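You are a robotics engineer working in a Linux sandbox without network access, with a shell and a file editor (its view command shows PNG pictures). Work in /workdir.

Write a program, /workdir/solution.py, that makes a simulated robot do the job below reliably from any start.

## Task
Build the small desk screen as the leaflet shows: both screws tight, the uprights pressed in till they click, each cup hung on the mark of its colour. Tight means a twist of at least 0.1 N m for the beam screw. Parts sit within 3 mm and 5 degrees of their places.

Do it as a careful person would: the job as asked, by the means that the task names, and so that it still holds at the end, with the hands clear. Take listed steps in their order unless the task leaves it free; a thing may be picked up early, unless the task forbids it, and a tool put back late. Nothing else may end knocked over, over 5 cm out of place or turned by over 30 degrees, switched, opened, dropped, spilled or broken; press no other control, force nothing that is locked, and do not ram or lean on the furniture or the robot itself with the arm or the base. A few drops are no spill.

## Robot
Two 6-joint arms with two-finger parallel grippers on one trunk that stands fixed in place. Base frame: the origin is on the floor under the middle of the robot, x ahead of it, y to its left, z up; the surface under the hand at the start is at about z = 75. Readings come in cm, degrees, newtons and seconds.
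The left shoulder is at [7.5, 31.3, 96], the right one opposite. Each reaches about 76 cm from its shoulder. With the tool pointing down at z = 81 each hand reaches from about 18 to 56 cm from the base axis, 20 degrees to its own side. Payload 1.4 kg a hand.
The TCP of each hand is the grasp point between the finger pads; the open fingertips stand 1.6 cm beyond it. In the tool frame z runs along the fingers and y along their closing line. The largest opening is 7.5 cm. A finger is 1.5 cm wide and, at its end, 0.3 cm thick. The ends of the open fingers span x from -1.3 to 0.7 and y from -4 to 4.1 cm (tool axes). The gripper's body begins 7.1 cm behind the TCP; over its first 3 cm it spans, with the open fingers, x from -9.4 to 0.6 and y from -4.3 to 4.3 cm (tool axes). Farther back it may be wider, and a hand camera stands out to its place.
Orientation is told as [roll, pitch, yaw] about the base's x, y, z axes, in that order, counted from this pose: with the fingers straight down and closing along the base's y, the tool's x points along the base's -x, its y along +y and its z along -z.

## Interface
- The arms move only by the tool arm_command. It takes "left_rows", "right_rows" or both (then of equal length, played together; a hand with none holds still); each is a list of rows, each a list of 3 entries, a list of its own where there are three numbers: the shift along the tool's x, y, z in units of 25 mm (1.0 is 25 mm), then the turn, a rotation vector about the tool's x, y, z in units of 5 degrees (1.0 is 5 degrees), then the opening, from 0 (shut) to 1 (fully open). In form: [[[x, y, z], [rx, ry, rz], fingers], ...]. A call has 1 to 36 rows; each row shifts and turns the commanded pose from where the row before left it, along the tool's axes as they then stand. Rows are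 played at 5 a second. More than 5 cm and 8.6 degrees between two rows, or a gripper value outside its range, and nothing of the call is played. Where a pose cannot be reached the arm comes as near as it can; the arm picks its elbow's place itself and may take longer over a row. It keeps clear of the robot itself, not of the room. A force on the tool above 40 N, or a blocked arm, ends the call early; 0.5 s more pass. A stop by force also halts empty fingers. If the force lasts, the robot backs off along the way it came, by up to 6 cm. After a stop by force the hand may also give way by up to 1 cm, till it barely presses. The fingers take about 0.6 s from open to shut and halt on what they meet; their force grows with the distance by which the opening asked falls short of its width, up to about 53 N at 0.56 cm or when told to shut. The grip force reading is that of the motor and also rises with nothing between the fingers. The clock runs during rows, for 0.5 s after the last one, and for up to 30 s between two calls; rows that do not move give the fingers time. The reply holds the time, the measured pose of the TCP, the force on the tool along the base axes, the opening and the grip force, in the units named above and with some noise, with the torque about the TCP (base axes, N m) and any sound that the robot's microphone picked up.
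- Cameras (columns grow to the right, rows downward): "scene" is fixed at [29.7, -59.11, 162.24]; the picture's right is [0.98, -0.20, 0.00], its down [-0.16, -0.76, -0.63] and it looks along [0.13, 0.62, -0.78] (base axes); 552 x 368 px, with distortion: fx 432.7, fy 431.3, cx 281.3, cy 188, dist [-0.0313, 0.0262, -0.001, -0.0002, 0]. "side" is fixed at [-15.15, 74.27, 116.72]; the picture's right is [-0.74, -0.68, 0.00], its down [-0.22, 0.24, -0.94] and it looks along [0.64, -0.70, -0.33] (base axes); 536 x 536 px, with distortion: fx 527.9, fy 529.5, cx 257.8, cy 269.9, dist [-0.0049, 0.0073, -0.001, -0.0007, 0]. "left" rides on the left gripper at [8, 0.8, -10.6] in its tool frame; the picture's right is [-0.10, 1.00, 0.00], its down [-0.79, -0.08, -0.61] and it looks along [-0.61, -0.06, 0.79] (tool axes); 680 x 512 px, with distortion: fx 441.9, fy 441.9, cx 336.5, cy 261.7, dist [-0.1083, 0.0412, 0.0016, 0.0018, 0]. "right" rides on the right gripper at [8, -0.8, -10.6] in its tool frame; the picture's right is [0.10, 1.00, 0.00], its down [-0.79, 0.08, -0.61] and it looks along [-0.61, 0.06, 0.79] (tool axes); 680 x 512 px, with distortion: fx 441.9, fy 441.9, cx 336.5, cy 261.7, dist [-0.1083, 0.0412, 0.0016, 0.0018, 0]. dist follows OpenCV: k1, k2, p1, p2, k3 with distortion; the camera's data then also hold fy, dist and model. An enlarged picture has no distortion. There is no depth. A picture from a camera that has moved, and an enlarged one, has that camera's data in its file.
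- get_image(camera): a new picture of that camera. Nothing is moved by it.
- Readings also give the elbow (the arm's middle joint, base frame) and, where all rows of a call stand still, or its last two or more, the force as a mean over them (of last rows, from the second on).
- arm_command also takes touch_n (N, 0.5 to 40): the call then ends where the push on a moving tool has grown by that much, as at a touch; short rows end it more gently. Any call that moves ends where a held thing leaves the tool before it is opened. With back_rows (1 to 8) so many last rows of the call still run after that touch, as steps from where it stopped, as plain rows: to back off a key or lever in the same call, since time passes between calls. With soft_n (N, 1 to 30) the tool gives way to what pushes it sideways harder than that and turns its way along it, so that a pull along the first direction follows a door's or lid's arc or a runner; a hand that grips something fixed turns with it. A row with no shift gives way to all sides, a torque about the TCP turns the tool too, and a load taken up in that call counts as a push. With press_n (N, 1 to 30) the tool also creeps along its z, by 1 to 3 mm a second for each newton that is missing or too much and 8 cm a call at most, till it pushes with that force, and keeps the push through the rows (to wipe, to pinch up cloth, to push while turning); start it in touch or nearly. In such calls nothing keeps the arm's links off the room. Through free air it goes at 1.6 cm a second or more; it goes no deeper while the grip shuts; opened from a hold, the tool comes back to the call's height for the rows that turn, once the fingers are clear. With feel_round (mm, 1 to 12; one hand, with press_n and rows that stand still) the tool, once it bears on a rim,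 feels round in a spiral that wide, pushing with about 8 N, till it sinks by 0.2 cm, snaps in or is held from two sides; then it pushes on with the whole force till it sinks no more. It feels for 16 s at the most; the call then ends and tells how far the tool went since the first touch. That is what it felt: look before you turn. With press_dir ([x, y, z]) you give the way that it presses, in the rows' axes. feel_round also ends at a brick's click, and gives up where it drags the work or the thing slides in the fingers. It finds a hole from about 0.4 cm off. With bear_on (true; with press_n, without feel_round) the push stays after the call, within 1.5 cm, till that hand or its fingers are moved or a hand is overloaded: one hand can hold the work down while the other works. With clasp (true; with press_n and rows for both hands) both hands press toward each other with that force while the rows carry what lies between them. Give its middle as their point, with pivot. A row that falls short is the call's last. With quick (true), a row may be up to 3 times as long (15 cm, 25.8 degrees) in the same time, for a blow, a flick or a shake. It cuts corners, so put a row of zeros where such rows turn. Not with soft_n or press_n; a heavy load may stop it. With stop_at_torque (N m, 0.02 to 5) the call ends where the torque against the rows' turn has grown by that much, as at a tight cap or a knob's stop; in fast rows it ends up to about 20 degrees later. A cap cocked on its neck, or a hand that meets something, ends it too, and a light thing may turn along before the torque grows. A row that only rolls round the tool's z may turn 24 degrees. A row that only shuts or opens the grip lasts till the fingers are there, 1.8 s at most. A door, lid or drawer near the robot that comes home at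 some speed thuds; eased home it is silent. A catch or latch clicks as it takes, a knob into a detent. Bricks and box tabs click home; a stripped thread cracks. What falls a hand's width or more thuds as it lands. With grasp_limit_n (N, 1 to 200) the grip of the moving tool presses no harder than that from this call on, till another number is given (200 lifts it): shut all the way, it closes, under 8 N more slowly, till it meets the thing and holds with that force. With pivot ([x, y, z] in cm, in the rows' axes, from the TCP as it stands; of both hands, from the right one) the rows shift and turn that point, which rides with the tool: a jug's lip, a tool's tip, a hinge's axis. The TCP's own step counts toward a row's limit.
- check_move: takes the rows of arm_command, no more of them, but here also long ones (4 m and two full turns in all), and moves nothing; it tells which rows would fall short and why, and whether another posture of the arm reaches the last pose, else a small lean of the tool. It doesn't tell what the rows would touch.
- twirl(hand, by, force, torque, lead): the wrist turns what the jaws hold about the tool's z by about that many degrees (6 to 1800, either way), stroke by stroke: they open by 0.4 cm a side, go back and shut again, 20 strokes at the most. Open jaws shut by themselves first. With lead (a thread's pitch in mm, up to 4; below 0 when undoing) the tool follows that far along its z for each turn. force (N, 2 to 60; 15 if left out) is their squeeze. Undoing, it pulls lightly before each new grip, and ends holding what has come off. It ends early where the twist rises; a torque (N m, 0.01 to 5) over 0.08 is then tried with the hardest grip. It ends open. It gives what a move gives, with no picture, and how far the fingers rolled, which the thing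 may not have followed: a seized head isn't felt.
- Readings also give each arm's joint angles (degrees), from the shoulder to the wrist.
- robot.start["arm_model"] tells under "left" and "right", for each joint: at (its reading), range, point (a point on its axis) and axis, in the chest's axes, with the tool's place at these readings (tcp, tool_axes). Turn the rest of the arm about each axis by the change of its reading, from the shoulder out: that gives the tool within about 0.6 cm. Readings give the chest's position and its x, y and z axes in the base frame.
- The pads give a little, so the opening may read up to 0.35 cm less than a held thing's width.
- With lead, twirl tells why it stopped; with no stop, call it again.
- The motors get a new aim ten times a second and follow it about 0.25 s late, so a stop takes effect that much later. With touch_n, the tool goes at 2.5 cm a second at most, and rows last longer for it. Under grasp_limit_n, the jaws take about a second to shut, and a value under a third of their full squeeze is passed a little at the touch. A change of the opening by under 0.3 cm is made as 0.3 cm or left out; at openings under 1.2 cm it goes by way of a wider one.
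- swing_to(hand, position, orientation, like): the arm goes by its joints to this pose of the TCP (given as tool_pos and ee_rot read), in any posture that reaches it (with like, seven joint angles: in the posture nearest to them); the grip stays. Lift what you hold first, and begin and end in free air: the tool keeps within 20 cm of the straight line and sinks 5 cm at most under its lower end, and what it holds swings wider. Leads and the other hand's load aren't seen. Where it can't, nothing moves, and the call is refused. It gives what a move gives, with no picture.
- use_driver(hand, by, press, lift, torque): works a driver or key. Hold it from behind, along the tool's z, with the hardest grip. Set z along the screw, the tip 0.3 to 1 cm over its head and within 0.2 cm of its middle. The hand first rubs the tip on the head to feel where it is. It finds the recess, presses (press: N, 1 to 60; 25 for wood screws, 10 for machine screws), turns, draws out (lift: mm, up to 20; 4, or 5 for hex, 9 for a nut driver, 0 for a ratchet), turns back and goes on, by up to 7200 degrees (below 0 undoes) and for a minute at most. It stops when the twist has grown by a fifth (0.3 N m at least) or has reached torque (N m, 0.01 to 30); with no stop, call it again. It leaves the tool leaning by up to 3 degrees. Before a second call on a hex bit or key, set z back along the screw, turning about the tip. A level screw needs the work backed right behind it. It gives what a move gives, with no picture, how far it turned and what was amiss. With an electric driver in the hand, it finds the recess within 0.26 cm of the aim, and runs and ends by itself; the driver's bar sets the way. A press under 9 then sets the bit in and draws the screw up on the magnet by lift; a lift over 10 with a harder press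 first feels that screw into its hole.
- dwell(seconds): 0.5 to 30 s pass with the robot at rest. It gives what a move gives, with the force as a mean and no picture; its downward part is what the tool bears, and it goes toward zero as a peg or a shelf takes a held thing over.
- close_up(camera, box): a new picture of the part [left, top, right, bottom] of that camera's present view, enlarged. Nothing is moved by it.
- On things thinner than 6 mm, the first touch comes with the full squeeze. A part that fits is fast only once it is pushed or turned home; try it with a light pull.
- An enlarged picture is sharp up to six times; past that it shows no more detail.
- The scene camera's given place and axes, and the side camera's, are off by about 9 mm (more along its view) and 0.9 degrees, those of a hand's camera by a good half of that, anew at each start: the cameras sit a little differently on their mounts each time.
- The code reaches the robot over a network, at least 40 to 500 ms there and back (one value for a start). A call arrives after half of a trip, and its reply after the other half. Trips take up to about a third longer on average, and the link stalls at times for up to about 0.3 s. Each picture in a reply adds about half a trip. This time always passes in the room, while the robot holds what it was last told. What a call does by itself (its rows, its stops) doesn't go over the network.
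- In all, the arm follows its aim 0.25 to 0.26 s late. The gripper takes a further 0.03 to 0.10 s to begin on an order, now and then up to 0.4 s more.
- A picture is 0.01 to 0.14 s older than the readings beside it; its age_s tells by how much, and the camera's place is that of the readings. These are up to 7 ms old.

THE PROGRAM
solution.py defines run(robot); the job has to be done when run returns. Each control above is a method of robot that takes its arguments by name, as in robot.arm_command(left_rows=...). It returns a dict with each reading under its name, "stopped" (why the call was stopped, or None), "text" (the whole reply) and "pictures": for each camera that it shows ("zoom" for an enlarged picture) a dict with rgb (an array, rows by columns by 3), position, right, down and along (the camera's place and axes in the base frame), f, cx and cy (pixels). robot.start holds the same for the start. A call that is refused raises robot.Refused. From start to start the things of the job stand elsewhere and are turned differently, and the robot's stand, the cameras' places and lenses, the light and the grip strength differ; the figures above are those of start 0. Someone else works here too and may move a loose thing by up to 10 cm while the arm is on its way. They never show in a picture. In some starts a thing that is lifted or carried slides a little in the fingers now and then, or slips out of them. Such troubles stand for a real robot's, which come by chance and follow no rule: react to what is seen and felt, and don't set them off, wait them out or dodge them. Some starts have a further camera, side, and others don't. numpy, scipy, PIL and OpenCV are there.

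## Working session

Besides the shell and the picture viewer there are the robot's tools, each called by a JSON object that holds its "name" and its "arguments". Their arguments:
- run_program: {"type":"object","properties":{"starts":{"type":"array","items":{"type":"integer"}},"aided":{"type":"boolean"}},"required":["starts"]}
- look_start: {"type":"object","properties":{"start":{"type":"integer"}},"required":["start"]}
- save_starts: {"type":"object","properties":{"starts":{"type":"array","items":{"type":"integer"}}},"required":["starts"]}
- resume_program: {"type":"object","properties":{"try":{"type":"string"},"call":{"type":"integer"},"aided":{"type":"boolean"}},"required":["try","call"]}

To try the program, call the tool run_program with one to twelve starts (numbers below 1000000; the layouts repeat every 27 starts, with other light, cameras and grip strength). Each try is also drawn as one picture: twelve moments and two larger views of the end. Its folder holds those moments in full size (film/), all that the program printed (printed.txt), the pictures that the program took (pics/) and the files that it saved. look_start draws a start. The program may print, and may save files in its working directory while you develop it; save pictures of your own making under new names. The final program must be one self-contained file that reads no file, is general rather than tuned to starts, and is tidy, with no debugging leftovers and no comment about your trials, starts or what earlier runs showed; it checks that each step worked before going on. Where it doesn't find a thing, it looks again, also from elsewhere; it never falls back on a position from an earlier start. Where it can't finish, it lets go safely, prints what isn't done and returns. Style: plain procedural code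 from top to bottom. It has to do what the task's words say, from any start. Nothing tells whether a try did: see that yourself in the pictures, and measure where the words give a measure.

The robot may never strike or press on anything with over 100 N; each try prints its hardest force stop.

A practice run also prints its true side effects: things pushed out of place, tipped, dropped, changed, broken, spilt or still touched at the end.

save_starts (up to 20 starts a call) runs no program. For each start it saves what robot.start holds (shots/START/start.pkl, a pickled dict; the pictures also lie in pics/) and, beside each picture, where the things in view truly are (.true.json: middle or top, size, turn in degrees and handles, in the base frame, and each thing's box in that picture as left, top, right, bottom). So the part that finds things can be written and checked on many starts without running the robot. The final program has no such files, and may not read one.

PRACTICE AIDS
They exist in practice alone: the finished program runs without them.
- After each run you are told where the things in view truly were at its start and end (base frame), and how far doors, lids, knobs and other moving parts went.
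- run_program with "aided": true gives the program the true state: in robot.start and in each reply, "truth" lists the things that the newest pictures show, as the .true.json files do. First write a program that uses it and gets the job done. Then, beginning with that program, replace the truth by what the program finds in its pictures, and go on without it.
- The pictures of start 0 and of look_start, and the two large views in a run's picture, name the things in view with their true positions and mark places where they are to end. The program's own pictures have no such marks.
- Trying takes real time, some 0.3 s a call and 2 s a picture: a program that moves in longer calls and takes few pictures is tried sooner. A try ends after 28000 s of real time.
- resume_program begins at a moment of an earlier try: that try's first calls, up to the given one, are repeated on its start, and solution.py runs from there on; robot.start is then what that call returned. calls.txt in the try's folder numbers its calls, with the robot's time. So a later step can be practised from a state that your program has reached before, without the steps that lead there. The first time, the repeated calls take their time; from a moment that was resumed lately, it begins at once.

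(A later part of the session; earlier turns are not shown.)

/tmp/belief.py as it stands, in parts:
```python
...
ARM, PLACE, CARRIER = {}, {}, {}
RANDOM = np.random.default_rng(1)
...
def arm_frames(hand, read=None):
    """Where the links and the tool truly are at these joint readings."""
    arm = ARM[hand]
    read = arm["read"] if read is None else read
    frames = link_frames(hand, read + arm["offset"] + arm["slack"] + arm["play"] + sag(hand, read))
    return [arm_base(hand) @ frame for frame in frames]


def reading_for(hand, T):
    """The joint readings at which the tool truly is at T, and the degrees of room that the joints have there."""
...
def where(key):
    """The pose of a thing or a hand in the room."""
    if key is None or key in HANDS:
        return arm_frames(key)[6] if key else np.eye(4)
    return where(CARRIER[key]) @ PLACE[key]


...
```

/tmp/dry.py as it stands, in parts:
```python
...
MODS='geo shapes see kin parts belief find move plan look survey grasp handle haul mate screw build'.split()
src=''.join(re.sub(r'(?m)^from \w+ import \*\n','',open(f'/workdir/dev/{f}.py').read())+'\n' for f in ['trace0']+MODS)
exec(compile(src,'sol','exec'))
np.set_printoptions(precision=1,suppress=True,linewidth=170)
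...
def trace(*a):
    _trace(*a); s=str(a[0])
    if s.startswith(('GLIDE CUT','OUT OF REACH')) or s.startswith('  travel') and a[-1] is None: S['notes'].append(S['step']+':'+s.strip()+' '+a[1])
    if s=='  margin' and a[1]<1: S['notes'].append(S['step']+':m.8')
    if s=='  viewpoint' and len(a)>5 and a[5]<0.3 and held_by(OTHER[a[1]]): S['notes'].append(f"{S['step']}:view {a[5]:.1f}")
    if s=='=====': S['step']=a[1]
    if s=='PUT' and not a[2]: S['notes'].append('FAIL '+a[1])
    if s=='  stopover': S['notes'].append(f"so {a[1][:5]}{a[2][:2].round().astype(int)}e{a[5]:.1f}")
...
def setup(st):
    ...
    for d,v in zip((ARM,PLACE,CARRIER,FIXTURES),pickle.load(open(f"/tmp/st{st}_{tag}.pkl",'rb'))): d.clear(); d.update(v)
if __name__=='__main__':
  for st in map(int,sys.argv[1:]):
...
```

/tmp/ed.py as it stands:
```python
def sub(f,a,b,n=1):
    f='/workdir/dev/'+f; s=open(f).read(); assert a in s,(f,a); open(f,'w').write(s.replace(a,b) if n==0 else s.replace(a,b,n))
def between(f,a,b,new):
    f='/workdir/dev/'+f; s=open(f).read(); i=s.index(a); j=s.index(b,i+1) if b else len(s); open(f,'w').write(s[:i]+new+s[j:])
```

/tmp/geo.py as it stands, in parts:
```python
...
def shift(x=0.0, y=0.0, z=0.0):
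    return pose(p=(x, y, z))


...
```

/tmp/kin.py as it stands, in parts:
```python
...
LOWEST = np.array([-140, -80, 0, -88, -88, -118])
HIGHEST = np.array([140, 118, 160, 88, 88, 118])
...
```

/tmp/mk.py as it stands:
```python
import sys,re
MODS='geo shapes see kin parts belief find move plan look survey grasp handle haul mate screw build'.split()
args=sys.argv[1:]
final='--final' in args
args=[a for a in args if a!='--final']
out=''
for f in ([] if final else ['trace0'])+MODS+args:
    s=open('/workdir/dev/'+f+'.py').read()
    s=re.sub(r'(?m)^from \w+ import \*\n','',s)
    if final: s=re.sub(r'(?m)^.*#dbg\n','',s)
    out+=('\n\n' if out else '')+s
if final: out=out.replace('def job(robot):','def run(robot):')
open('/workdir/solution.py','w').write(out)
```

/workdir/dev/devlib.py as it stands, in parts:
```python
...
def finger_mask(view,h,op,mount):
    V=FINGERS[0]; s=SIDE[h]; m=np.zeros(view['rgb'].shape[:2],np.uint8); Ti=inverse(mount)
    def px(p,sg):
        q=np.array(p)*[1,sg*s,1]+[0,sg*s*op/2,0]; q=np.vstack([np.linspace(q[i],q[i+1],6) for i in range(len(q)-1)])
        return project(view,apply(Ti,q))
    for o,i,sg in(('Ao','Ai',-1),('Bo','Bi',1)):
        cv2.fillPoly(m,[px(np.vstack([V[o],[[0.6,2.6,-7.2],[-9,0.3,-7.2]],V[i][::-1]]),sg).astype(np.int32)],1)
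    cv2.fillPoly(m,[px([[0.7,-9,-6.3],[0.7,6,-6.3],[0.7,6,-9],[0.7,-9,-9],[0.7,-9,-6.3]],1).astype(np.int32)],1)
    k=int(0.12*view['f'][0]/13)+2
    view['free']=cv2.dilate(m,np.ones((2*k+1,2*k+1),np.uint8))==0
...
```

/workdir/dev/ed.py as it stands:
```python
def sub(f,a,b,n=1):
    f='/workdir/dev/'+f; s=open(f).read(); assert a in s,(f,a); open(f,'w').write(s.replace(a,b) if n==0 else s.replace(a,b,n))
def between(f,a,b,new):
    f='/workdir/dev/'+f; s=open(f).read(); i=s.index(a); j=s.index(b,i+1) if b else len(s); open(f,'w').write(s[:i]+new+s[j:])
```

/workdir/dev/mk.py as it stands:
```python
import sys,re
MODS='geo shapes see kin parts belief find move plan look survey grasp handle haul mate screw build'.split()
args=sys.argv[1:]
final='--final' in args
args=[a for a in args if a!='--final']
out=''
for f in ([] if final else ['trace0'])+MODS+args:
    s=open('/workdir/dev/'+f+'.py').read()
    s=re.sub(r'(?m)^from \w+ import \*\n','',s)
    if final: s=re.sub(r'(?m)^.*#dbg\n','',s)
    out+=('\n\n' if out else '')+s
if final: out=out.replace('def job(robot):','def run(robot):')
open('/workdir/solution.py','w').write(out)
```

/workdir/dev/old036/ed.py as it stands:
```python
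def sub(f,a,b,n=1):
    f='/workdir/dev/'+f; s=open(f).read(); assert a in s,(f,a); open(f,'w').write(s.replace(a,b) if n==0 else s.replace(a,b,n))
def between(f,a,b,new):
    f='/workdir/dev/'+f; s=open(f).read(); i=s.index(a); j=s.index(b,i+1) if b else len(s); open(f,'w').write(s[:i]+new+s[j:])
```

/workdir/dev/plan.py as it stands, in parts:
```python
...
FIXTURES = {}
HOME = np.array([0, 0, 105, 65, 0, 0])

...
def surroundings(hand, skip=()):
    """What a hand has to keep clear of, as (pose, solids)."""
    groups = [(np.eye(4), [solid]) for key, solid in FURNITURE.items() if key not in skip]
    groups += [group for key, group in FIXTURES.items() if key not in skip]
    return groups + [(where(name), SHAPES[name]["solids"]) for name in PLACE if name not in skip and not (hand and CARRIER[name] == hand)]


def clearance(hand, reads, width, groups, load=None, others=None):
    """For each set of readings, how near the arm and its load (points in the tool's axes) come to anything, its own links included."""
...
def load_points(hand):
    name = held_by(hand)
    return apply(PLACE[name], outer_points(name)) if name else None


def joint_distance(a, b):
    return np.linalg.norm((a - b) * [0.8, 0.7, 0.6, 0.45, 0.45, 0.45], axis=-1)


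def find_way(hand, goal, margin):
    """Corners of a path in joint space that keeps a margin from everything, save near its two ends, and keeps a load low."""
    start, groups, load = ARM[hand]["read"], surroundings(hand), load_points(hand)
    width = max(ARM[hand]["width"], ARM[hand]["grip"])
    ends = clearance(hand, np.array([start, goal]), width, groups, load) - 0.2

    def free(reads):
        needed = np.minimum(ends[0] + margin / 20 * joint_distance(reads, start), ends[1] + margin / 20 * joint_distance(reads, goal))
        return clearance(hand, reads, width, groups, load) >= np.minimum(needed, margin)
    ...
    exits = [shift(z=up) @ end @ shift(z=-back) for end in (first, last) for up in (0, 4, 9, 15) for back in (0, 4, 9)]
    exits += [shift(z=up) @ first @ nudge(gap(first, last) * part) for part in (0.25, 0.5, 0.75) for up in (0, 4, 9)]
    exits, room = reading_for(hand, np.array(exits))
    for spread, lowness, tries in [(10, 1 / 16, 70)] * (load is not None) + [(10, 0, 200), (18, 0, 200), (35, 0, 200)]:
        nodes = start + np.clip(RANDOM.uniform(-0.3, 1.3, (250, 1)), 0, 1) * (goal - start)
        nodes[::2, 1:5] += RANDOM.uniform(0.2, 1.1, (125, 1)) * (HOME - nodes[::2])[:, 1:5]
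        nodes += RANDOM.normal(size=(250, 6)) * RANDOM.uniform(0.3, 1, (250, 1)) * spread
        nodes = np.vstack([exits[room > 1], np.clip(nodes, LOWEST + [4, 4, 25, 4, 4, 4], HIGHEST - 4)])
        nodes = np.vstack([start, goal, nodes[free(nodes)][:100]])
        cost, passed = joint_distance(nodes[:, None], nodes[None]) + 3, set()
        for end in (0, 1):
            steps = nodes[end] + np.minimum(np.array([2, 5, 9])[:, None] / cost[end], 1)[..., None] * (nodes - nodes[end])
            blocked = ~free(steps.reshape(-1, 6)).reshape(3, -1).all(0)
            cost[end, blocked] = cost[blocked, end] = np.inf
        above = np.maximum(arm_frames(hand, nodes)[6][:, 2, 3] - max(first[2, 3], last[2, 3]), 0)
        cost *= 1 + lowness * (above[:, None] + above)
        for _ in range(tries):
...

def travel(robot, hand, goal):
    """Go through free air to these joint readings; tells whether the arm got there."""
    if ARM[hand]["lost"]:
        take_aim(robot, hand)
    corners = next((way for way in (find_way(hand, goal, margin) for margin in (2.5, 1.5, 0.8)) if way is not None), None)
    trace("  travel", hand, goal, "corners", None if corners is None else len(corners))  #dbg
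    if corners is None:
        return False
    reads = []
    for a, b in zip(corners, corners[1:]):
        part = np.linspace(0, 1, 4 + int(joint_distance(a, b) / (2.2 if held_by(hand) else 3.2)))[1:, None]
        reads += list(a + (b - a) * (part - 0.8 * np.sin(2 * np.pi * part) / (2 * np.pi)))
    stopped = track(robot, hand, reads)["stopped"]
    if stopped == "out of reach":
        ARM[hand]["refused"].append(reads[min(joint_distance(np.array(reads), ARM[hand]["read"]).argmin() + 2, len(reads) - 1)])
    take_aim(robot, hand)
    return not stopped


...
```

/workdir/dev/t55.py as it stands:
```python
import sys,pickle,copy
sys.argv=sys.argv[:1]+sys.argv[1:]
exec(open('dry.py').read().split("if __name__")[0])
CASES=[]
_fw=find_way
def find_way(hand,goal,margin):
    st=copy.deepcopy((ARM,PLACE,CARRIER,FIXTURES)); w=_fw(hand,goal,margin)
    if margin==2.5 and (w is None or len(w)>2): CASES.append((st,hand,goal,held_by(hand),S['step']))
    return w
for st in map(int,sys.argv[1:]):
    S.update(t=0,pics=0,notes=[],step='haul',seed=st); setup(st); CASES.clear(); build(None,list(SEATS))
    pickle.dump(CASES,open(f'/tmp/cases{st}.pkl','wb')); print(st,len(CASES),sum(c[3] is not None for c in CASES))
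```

```bash
cd /workdir/dev; cp plan.py /tmp/plan_before.py; cat > /tmp/f.py <<'EOF'
import ed
ed.between('plan.py','def find_way','def travel(','''def way_points(hand, start, goal, spread, count=400):
    """Joint readings scattered about the straight way between two: with the tool shifted, and with the arm folded otherwise."""
    exits = [shift(z=up) @ end @ shift(z=-back) for end in arm_frames(hand, np.array([start, goal]))[6] for up in (0, 4, 9, 15) for back in (0, 4, 9)]
    reads = start + np.clip(RANDOM.uniform(-0.15, 1.15, (count, 1)), 0, 1) * (goal - start)
    steps = RANDOM.normal(size=(count, 6)) * RANDOM.uniform(0.3, 1, (count, 1)) * spread
    tools = arm_frames(hand, reads)[6]
    tools[:, :3, 3] += np.c_[steps[:, :2], 1.2 * abs(steps[:, 2])]
    tools[:, :3, :3] = Rotation.from_rotvec(steps[:, 3:] * [0.5, 0.5, 2], degrees=True).as_matrix() @ tools[:, :3, :3]
    shifted, room = reading_for(hand, np.vstack([exits, tools]))
    reads[:, 1:5] += RANDOM.uniform(0, 1.1, (count, 1)) * (HOME - reads)[:, 1:5]
    folded = np.clip(reads + steps, LOWEST + [4, 4, 25, 4, 4, 4], HIGHEST - 4)
    return np.vstack([shifted[room > 1], folded[:count * spread // 40]])


def find_way(hand, goal, margin):
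    """Corners of a path in joint space that keeps a margin from everything, save near its two ends, and keeps a load low."""
    start, groups, load = ARM[hand]["read"], surroundings(hand), load_points(hand)
    width = max(ARM[hand]["width"], ARM[hand]["grip"])
    ends = clearance(hand, np.array([start, goal]), width, groups, load) - 0.2

    def free(reads):
        needed = np.minimum(ends[0] + margin / 20 * joint_distance(reads, start), ends[1] + margin / 20 * joint_distance(reads, goal))
        return clearance(hand, reads, width, groups, load) >= np.minimum(needed, margin)

    def passable(a, b):
        reads = np.linspace(a, b, 3 + int(joint_distance(a, b) / 1.5))
        return free(reads[2::4]).all() and free(reads).all()

    def cut_corners(nodes):
        corner = next(k for k in range(len(nodes) - 1, 0, -1) if k == 1 or passable(nodes[0], nodes[k]))
        return [nodes[0]] + (cut_corners(nodes[corner:]) if corner < len(nodes) - 1 else [nodes[corner]])

    trace("  margin", margin, ends) if margin < 2 else 0  #dbg
    if passable(start, goal):
        return [start, goal]
    nodes, blocked, passed = np.array([start, goal]), [], set()
    for spread in (7, 14, 28):
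        more = way_points(hand, start, goal, spread)
        nodes = np.vstack([nodes, more[free(more)]])
        heights = arm_frames(hand, nodes)[6][:, 2, 3]
        above = np.maximum(heights - heights[:2].max(), 0) * (load is not None)
        cost = (joint_distance(nodes[:, None], nodes[None]) ** 2 + 100) * (1 + (above[:, None] + above) / 16)
        for _ in range(60):
            for a, b in blocked:
                cost[a, b] = cost[b, a] = np.inf
            lengths, before = dijkstra(cost, indices=0, return_predecessors=True)
            if np.isinf(lengths[1]):
                break
            way = [1]
            while way[0]:
                way.insert(0, before[way[0]])
            failed = [(a, b) for a, b in zip(way, way[1:]) if (a, b) not in passed and not passable(nodes[a], nodes[b])]
            if not failed:
                trace("  way", spread, _, len(way), above[way].max())  #dbg
                return cut_corners(nodes[way])
            blocked += failed
            passed |= set(zip(way, way[1:])) - set(failed)
    return None


''')
EOF
PYTHONPATH=. python3 /tmp/f.py
cat > t57.py <<'EOF'
import sys
exec(open('dry.py').read().split("if __name__")[0])
if sys.argv[1]=='old': exec(re.sub(r'(?m)^from \w+ import \*\n','',open('/tmp/plan_before.py').read()))
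setup(7)
def put_state(st):
    for d,v in zip((ARM,PLACE,CARRIER,FIXTURES),st): d.clear(); d.update(v)
R=[]
for n in sys.argv[2:]:
  for st,hand,goal,name,step in pickle.load(open(f'/tmp/cases{n}.pkl','rb')):
    put_state(st); t=time.process_time()
    for m in (2.5,1.5,0.8):
        w=find_way(hand,goal,m)
        if w is not None: break
    t=time.process_time()-t
    if w is None: print('NONE',n,name,step); R.append((name is not None,t,0,0,0,0)); continue
    w=np.array(w); dense=np.vstack([np.linspace(a,b,10) for a,b in zip(w,w[1:])]); z=arm_frames(hand,dense)[6][:,2,3]
    R.append((name is not None,t,m,len(w),joint_distance(w[1:],w[:-1]).sum(),z.max()-max(z[0],z[-1])))
R=np.array(R,float)
for l in (0,1):
    r=R[R[:,0]==l]; print(sys.argv[1],'loaded' if l else 'empty',len(r),'cpu mean/max',r[:,1].mean().round(1),r[:,1].max().round(1),'margin<2.5',(r[:,2]<2).sum(),'corners',r[:,3].mean().round(1),'len',r[:,4].mean().round(0),'above 50/90/max',np.percentile(r[:,5],[50,90,100]))
EOF
(OMP_NUM_THREADS=1 timeout 560 python3 t57.py old 7 15 19 3 & OMP_NUM_THREADS=1 timeout 560 python3 t57.py new 7 15 19 3; wait)
```

```text
NONE 7 beam haul
NONE 7 beam beam
NONE 7 beige slat beige slat
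NONE 7 teal slat teal slat
NONE 7 pen pen
NONE 7 clip clip
NONE 7 note note
NONE 15 beam haul
NONE 15 brown slat brown slat
NONE 15 teal slat teal slat
NONE 15 pen pen
NONE 15 clip clip
NONE 15 note note
NONE 19 beam haul
NONE 19 beam haul
NONE 19 beam beam
NONE 19 beige slat beige slat
NONE 19 teal slat teal slat
NONE 19 clip clip
NONE 19 note note
NONE 3 beam haul
NONE 3 beam beam
NONE 3 brown slat brown slat
NONE 3 beige slat beige slat
NONE 3 teal slat teal slat
NONE 3 pen pen
NONE 3 clip clip
NONE 3 note note
new empty 105 cpu mean/max 0.7 8.2 margin<2.5 9 corners 3.7 len 80.0 above 50/90/max [ 0.5  4.9 10.5]
new loaded 81 cpu mean/max 4.1 14.1 margin<2.5 31 corners 2.8 len 38.0 above 50/90/max [ 0.8  4.1 21.2]
old empty 105 cpu mean/max 0.9 14.0 margin<2.5 7 corners 3.3 len 81.0 above 50/90/max [ 2.1  8.1 24.7]
old loaded 81 cpu mean/max 3.9 26.7 margin<2.5 8 corners 3.7 len 71.0 above 50/90/max [ 6.6 29.7 49.8]
```

```bash
cd /workdir/dev; cat > t56.py <<'EOF'
exec(open('dry.py').read().split("if __name__")[0])
setup(7)
def put_state(st):
    for d,v in zip((ARM,PLACE,CARRIER,FIXTURES),st): d.clear(); d.update(v)
src=re.sub(r'(?m)^from \w+ import \*\n','',open('plan.py').read()).replace("            blocked += failed\n","            blocked += failed; (print(spread,len(nodes),way,failed) if _%15==0 else 0)\n")
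exec(src)
for what in ('note','beam'):
  C=[c for c in pickle.load(open('/tmp/cases7.pkl','rb')) if c[3]==what]
  st,hand,goal,_,step=C[0]; put_state(st); start=ARM[hand]['read']
  print(what,hand,start,goal,clearance(hand,np.array([start,goal]),4,surroundings(hand),load_points(hand)))
  print(find_way(hand,goal,2.5))
EOF
OMP_NUM_THREADS=1 python3 t56.py | sed 's/np.int32//g' | cut -c1-200
```

```text
note right [ 0.8 42.  75.1 58.5  8.6 62.9] [53.9 15.7 83.4 70.7 -0.7 -6.2] [4.  0.7]
7 257 [(0), (36), (53), (70), (30), 1] [((30), 1)]
7 257 [(0), (36), (53), (196), (245), (8), 1] [((245), (8))]
7 257 [(0), (129), (68), (171), 1] [((171), 1)]
7 257 [(0), (123), (199), (87), (83), (8), 1] [((83), (8))]
14 484 [(0), (123), (272), (161), (367), 1] [((367), 1)]
14 484 [(0), (36), (341), (196), (245), (263), 1] [((245), (263))]
14 484 [(0), (123), (160), (304), 1] [((304), 1)]
14 484 [(0), (123), (16), (107), (204), (389), (263), 1] [((389), (263))]
28 668 [(0), (123), (16), (145), (502), 1] [((502), 1)]
28 668 [(0), (123), (16), (145), (502), (8), 1] [((502), (8))]
28 668 [(0), (129), (68), (171), (328), (201), 1] [((328), (201))]
28 668 [(0), (36), (341), (196), (201), 1] [((196), (201))]
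None
beam left [-43.4  54.8  65.2  32.8 -24.5 -38.6] [ 37.4  36.2 101.7  17.7 -25.6 -44.5] [1.7 3. ]
7 139 [(0), (33), (43), (84), 1] [((0), (33)), ((33), (43)), ((43), (84))]
7 139 [(0), (3), (116), (135), (98), 1] [((3), (116)), ((98), 1)]
7 139 [(0), (51), (116), (43), (82), (84), 1] [((43), (82))]
7 139 [(0), (51), (116), (43), (14), 1] [((43), (14))]
14 307 [(0), (49), (289), (43), (182), (84), 1] [((49), (289)), ((43), (182))]
14 307 [(0), (229), (225), (164), 1] [((0), (229)), ((225), (164))]
14 307 [(0), (2), (229), (195), (164), 1] [((2), (229)), ((195), (164))]
14 307 [(0), (93), (289), (89), (195), (45), 1] [((93), (289)), ((195), (45))]
28 510 [(0), (487), (177), (182), (84), 1] [((0), (487)), ((487), (177))]
28 510 [(0), (49), (309), (289), (229), (318), 1] [((309), (289)), ((229), (318))]
28 510 [(0), (51), (116), (135), (225), (53), 1] [((225), (53))]
28 510 [(0), (51), (116), (289), (40), 1] [((289), (40))]
None
```

```bash
cd /workdir/dev; cat > /tmp/f.py <<'EOF'
import ed
ed.between('plan.py','    nodes, blocked, passed = np.array','def travel(','''    for spread in (8, 14, 28):
        nodes = way_points(hand, start, goal, spread)
        nodes = np.vstack([start, goal, nodes[free(nodes)][:200]])
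        lengths, heights = joint_distance(nodes[:, None], nodes[None]), arm_frames(hand, nodes)[6][:, 2, 3]
        above = np.maximum(heights - heights[:2].max(), 0) * (load is not None)
        near = lengths.argsort(1).argsort(1) < np.where(np.arange(len(nodes)) < 2, 100, 14)[:, None]
        a, b = np.nonzero(np.triu(near | near.T, 1))
        for part in (0.5, 0.2, 0.8):
            clear = free(nodes[a] + part * (nodes[b] - nodes[a]))
            a, b = a[clear], b[clear]
        cost, passed = np.full(lengths.shape, np.inf), set()
        cost[a, b] = cost[b, a] = (lengths[a, b] + 3) * (1 + (above[a] + above[b]) / 16)
        for _ in range(100):
            totals, before = dijkstra(cost, indices=0, return_predecessors=True)
            if np.isinf(totals[1]):
                break
            way = [1]
            while way[0]:
                way.insert(0, before[way[0]])
            for a, b in set(zip(way, way[1:])) - passed:
                passed.add((a, b))
                if not passable(nodes[a], nodes[b]):
                    cost[a, b] = cost[b, a] = np.inf
            if np.isfinite(cost[way[:-1], way[1:]]).all():
                trace("  way", spread, _, len(way), above[way].max())  #dbg
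                return cut_corners(nodes[way])
    return None


''')
ed.sub('plan.py','''    return np.vstack([shifted[room > 1], folded[:count * spread // 40]])''','''    shifted, room = (np.concatenate([column[:24], column[24 + count * spread // 40:]]) for column in (shifted, room))
    return np.vstack([shifted[room > 1], folded[:count * spread // 40]])''')
ed.sub('plan.py','nodes[free(nodes)][:200]','nodes[free(nodes)]')
ed.sub('plan.py','count=400','count=300')
EOF
PYTHONPATH=. python3 /tmp/f.py; (OMP_NUM_THREADS=1 timeout 560 python3 t57.py new 7 15  & OMP_NUM_THREADS=1 timeout 560 python3 t57.py new 19 3; wait)
```

```text
new empty 53 cpu mean/max 1.3 5.2 margin<2.5 1 corners 3.3 len 83.0 above 50/90/max [ 1.2  6.1 35.8]
new loaded 41 cpu mean/max 2.4 13.3 margin<2.5 1 corners 4.1 len 81.0 above 50/90/max [ 5.5 25.2 28.8]
new empty 52 cpu mean/max 1.7 8.7 margin<2.5 5 corners 3.4 len 83.0 above 50/90/max [ 2.2  8.6 42.6]
new loaded 40 cpu mean/max 2.5 7.8 margin<2.5 1 corners 4.1 len 80.0 above 50/90/max [ 5.5 26.3 59.1]
```

```bash
cd /workdir/dev; sed -i 's/^    R.append((name is not None,t,m,len(w)/    if z.max()-max(z[0],z[-1])>12: print(n,name,step,hand,m,round(z[0]),round(z.max()),round(z[-1]),len(w),end=" | ")\n&/' t57.py; (OMP_NUM_THREADS=1 timeout 560 python3 t57.py new 7 15  & OMP_NUM_THREADS=1 timeout 560 python3 t57.py new 19 3; wait)
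```

```text
19 beam haul left 2.5 81 98 80 6 | 19 beam haul left 2.5 81 100 80 5 | 19 None spacer 1 left 2.5 81 96 83 6 | 19 None spacer 2 left 2.5 83 128 92 3 | 19 beam beam left 2.5 81 98 84 7 | 19 brown slat brown slat left 2.5 83 97 81 8 | 19 beige slat beige slat left 2.5 83 108 81 4 | 19 teal slat teal slat left 2.5 83 109 81 5 | 3 beam haul left 2.5 81 102 80 6 | 3 None spacer 2 left 2.5 89 109 82 4 | 3 spacer 2 spacer 2 left 2.5 82 99 85 5 | 3 beam beam left 2.5 81 102 84 4 | 3 brown slat brown slat left 2.5 83 112 81 5 | 3 beige slat beige slat left 2.5 83 103 81 6 | 3 teal slat teal slat left 2.5 83 109 81 4 | 3 pen pen right 1.5 87 120 99 4 | 3 clip clip right 2.5 84 126 99 3 | new empty 53 cpu mean/max 1.3 6.5 margin<2.5 1 corners 3.3 len 83.0 above 50/90/max [ 1.2  6.1 35.8]
new loaded 41 cpu mean/max 2.3 11.0 margin<2.5 1 corners 4.1 len 81.0 above 50/90/max [ 5.5 25.2 28.8]
7 beam haul left 2.5 81 98 80 7 | 7 spacer 1 spacer 1 left 2.5 82 111 85 3 | 7 None beam left 2.5 85 98 81 4 | 7 beam beam left 2.5 81 98 84 5 | 7 beige slat beige slat left 2.5 83 113 81 4 | 7 teal slat teal slat left 2.5 83 104 81 4 | 7 None pen left 2.5 97 140 87 3 | 7 pen pen left 2.5 87 158 99 4 | 7 note note right 2.5 85 111 99 4 | 15 beam haul left 2.5 81 112 80 5 | 15 spacer 1 spacer 1 left 2.5 82 99 84 5 | 15 None spacer 2 left 2.5 81 103 82 6 | 15 spacer 2 spacer 2 left 2.5 82 112 85 5 | 15 None beam left 2.5 86 105 81 3 | 15 beam beam left 2.5 81 101 84 4 | 15 brown slat brown slat left 2.5 83 104 81 7 | 15 beige slat beige slat left 2.5 83 107 81 5 | 15 teal slat teal slat left 2.5 83 106 81 5 | new empty 52 cpu mean/max 1.7 9.9 margin<2.5 5 corners 3.4 len 83.0 above 50/90/max [ 2.2  8.6 42.6]
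new loaded 40 cpu mean/max 2.4 7.3 margin<2.5 1 corners 4.1 len 80.0 above 50/90/max [ 5.5 26.3 59.1]
```

```bash
cd /workdir/dev; cat > /tmp/f.py <<'EOF'
import ed
s=open('/workdir/dev/plan.py').read()
i=s.index('    for spread in (8, 14, 28):'); j=s.index('    return None\n\n\ndef travel(')
body=''.join(l[4:] for l in s[i:j].splitlines(True)[1:])
open('/workdir/dev/plan.py','w').write(s[:i]+body+s[j:])
ed.sub('plan.py','def find_way(hand, goal, margin):','def find_way(hand, goal, margin, spread):')
ed.sub('plan.py','(find_way(hand, goal, margin) for margin in (2.5, 1.5, 0.8))','(find_way(hand, goal, *search) for search in SEARCHES)')
ed.sub('plan.py','HOME = np.array','SEARCHES = [(2.5, 8), (2.5, 14), (1.6, 8), (1.6, 14), (1.6, 28), (0.8, 10), (0.8, 20), (0.8, 30)]\nHOME = np.array')
ed.sub('t57.py','''for m in (2.5,1.5,0.8):
        w=find_way(hand,goal,m)''','''for m,sp in SEARCHES:
        w=find_way(hand,goal,m,sp)''')
ed.between('plan.py','def way_points','def find_way','''def way_points(hand, start, goal, spread, count=300):
    """Joint readings scattered about the straight way between two: some with the arm folded otherwise, most with the tool shifted."""
    reads = start + np.clip(RANDOM.uniform(-0.15, 1.15, (count, 1)), 0, 1) * (goal - start)
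    steps, some = RANDOM.normal(size=(count, 6)) * RANDOM.uniform(0.3, 1, (count, 1)) * spread, count * spread // 40
    folded = reads + steps + RANDOM.uniform(0, 1.1, (count, 1)) * (HOME - reads) * [0, 1, 1, 1, 1, 0]
    tools = arm_frames(hand, reads)[6]
    tools[:, :3, 3] += np.c_[steps[:, :2], 1.2 * abs(steps[:, 2])]
    tools[:, :3, :3] = Rotation.from_rotvec(steps[:, 3:] * [0.5, 0.5, 2], degrees=True).as_matrix() @ tools[:, :3, :3]
    ends = arm_frames(hand, np.array([start, goal]))[6]
    exits = [shift(z=up) @ end @ shift(z=-back) for end in ends for up in (0, 4, 9, 15) for back in (0, 4, 9)]
    shifted, room = reading_for(hand, np.vstack([exits, tools[some:]]))
    return np.vstack([shifted[room > 1], np.clip(folded[:some], LOWEST + [4, 4, 25, 4, 4, 4], HIGHEST - 4)])


''')
EOF
PYTHONPATH=. python3 /tmp/f.py; sed -n '/^def find_way/,/^def travel_to/p' plan.py; (OMP_NUM_THREADS=1 timeout 560 python3 t57.py new 7 15  & OMP_NUM_THREADS=1 timeout 560 python3 t57.py new 19 3; wait)
```

```text
def find_way(hand, goal, margin, spread):
    """Corners of a path in joint space that keeps a margin from everything, save near its two ends, and keeps a load low."""
    start, groups, load = ARM[hand]["read"], surroundings(hand), load_points(hand)
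    width = max(ARM[hand]["width"], ARM[hand]["grip"])
    ends = clearance(hand, np.array([start, goal]), width, groups, load) - 0.2

    def free(reads):
        needed = np.minimum(ends[0] + margin / 20 * joint_distance(reads, start), ends[1] + margin / 20 * joint_distance(reads, goal))
        return clearance(hand, reads, width, groups, load) >= np.minimum(needed, margin)

    def passable(a, b):
        reads = np.linspace(a, b, 3 + int(joint_distance(a, b) / 1.5))
        return free(reads[2::4]).all() and free(reads).all()

    def cut_corners(nodes):
        corner = next(k for k in range(len(nodes) - 1, 0, -1) if k == 1 or passable(nodes[0], nodes[k]))
        return [nodes[0]] + (cut_corners(nodes[corner:]) if corner < len(nodes) - 1 else [nodes[corner]])

    trace("  margin", margin, ends) if margin < 2 else 0  #dbg
    if passable(start, goal):
        return [start, goal]
    nodes = way_points(hand, start, goal, spread)
    nodes = np.vstack([start, goal, nodes[free(nodes)]])
    lengths, heights = joint_distance(nodes[:, None], nodes[None]), arm_frames(hand, nodes)[6][:, 2, 3]
    above = np.maximum(heights - heights[:2].max(), 0) * (load is not None)
    near = lengths.argsort(1).argsort(1) < np.where(np.arange(len(nodes)) < 2, 100, 14)[:, None]
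    a, b = np.nonzero(np.triu(near | near.T, 1))
    for part in (0.5, 0.2, 0.8):
        clear = free(nodes[a] + part * (nodes[b] - nodes[a]))
        a, b = a[clear], b[clear]
    cost, passed = np.full(lengths.shape, np.inf), set()
    cost[a, b] = cost[b, a] = (lengths[a, b] + 3) * (1 + (above[a] + above[b]) / 16)
    for _ in range(100):
        totals, before = dijkstra(cost, indices=0, return_predecessors=True)
        if np.isinf(totals[1]):
            break
        way = [1]
        while way[0]:
            way.insert(0, before[way[0]])
        for a, b in set(zip(way, way[1:])) - passed:
            passed.add((a, b))
            if not passable(nodes[a], nodes[b]):
                cost[a, b] = cost[b, a] = np.inf
        if np.isfinite(cost[way[:-1], way[1:]]).all():
            trace("  way", spread, _, len(way), above[way].max())  #dbg
            return cut_corners(nodes[way])
    return None


def travel(robot, hand, goal):
    """Go through free air to these joint readings; tells whether the arm got there."""
    if ARM[hand]["lost"]:
        take_aim(robot, hand)
    corners = next((way for way in (find_way(hand, goal, *search) for search in SEARCHES) if way is not None), None)
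    trace("  travel", hand, goal, "corners", None if corners is None else len(corners))  #dbg
    if corners is None:
        return False
    reads = []
    for a, b in zip(corners, corners[1:]):
        part = np.linspace(0, 1, 4 + int(joint_distance(a, b) / (2.2 if held_by(hand) else 3.2)))[1:, None]
        reads += list(a + (b - a) * (part - 0.8 * np.sin(2 * np.pi * part) / (2 * np.pi)))
    stopped = track(robot, hand, reads)["stopped"]
    if stopped == "out of reach":
        ARM[hand]["refused"].append(reads[min(joint_distance(np.array(reads), ARM[hand]["read"]).argmin() + 2, len(reads) - 1)])
    take_aim(robot, hand)
    return not stopped


def travel_to(robot, hand, tool):
7 beam haul left 2.5 81 98 80 7 | 7 spacer 1 spacer 1 left 2.5 82 111 85 3 | 7 beam beam left 2.5 81 100 84 5 | 7 beige slat beige slat left 2.5 83 104 81 4 | 7 teal slat teal slat left 2.5 83 104 81 5 | 15 rail haul right 2.5 81 94 80 3 | 15 beam haul left 2.5 81 109 80 4 | 15 spacer 1 spacer 1 left 2.5 82 103 84 3 | 15 None spacer 2 left 2.5 81 103 82 6 | 15 None spacer 2 left 1.6 83 101 86 3 | 15 None beam left 2.5 86 101 81 4 | 15 beam beam left 2.5 81 97 84 6 | 15 brown slat brown slat left 1.6 83 95 81 5 | 15 beige slat beige slat left 2.5 83 106 81 5 | 15 teal slat teal slat left 2.5 83 101 81 6 | 15 None teal slat left 2.5 84 113 97 3 | 15 None pen left 2.5 106 121 87 3 | 15 pen pen left 2.5 87 111 99 4 | new empty 52 cpu mean/max 1.3 5.7 margin<2.5 6 corners 3.4 len 83.0 above 50/90/max [ 3.9 11.3 20.8]
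new loaded 40 cpu mean/max 1.9 3.8 margin<2.5 5 corners 4.1 len 79.0 above 50/90/max [ 4.7 20.9 27.8]
19 beam haul left 2.5 81 98 80 6 | 19 beam haul left 2.5 81 100 80 5 | 19 None spacer 1 left 2.5 81 96 83 6 | 19 None spacer 2 left 1.6 83 106 92 3 | 19 beam beam left 2.5 81 98 84 7 | 19 brown slat brown slat left 1.6 83 98 81 7 | 19 beige slat beige slat left 2.5 83 108 81 4 | 19 teal slat teal slat left 2.5 83 114 81 3 | 19 None note right 2.5 99 113 97 3 | 3 beam haul left 2.5 81 101 80 7 | 3 beam beam left 2.5 81 100 84 5 | 3 brown slat brown slat left 2.5 83 119 81 4 | 3 beige slat beige slat left 2.5 83 103 81 5 | 3 teal slat teal slat left 1.6 83 109 81 4 | 3 pen pen right 1.6 87 120 99 3 | new empty 53 cpu mean/max 1.1 5.6 margin<2.5 3 corners 3.4 len 83.0 above 50/90/max [ 1.8  8.2 13.9]
new loaded 41 cpu mean/max 2.2 7.9 margin<2.5 6 corners 4.1 len 79.0 above 50/90/max [ 5.2 20.9 36.6]
```

```bash
cd /workdir/dev; ls /workdir/runs | sed 's/.*_start//' | sort -n | uniq -c | awk '{printf "%s(%s) ",$2,$1}'; echo; ls -d /workdir/runs/037*| xargs -n1 basename | tr '\n' ' '; sed -i 's/^def find_way(hand,goal,margin):/def find_way(hand,goal,margin,spread):/' t55.py; (OMP_NUM_THREADS=1 timeout 500 python3 dry.py 9 11 > /tmp/d1.txt 2>&1 & OMP_NUM_THREADS=1 timeout 500 python3 dry.py 5 13 > /tmp/d2.txt 2>&1; wait); echo; cat /tmp/d1.txt /tmp/d2.txt; python3 mk.py devrun x1; python3 -m pyflakes /workdir/solution.py 2>&1 | head; df -h /workdir | tail -1
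```

```text
0(21) 1(8) 2(7) 3(3) 4(7) 5(3) 6(4) 7(5) 8(2) 9(2) 10(1) 11(3) 12(1) 13(1) 14(2) 15(1) 16(1) 17(1) 18(1) 19(1) 29(1) 32(1) 
037_start11 037_start13 037_start14 037_start15 037_start16 037_start17 037_start18 037_start19 037_start29 037_start32 037_start4 037_start7 
9 ok [] t2059 pics427 cpu88 site [40.   1.2] -137 | so rail[ 44 -45]e6.3 so beam[45 54]e2.7 so pen[ 41 -25]e5.5 so clip[ 33 -29]e6.5 spacer 1:view -0.1 so uprig[53 61]e-59.7 so brown[37 15]e4.7 so beige[33  9]e5.1 so teal [38 18]e6.0 so clip[ 47 -20]e6.0
11 ok [] t1996 pics417 cpu76 site [37.4  2. ] -137 | so rail[ 39 -39]e6.3 so beam[45 52]e2.5 so pen[ 39 -27]e5.5 so brown[46 -2]e5.2 so beige[49 -1]e6.3 so teal [51  2]e6.3
5 ok [] t1997 pics417 cpu92 site [39.8  3.2] -139 | so rail[ 37 -36]e6.3 so beam[42 53]e6.7 so pen[ 38 -25]e6.0 so uprig[64 42]e-56.9 so brown[49  0]e4.7 so beige[47 -1]e4.7 so teal [41 -9]e6.0
13 ok [] t1972 pics417 cpu89 site [40.   3.4] -133 | so rail[ 40 -45]e6.3 so beam[ 39 -36]e7.3 so pen[ 40 -24]e6.0 so space[57 22]e3.8 so brown[50  1]e4.7 so beige[40 13]e4.7 so teal [35 12]e6.0
python3.13: No module named pyflakes
/dev/vda        252G   12G   71G  14% /
```

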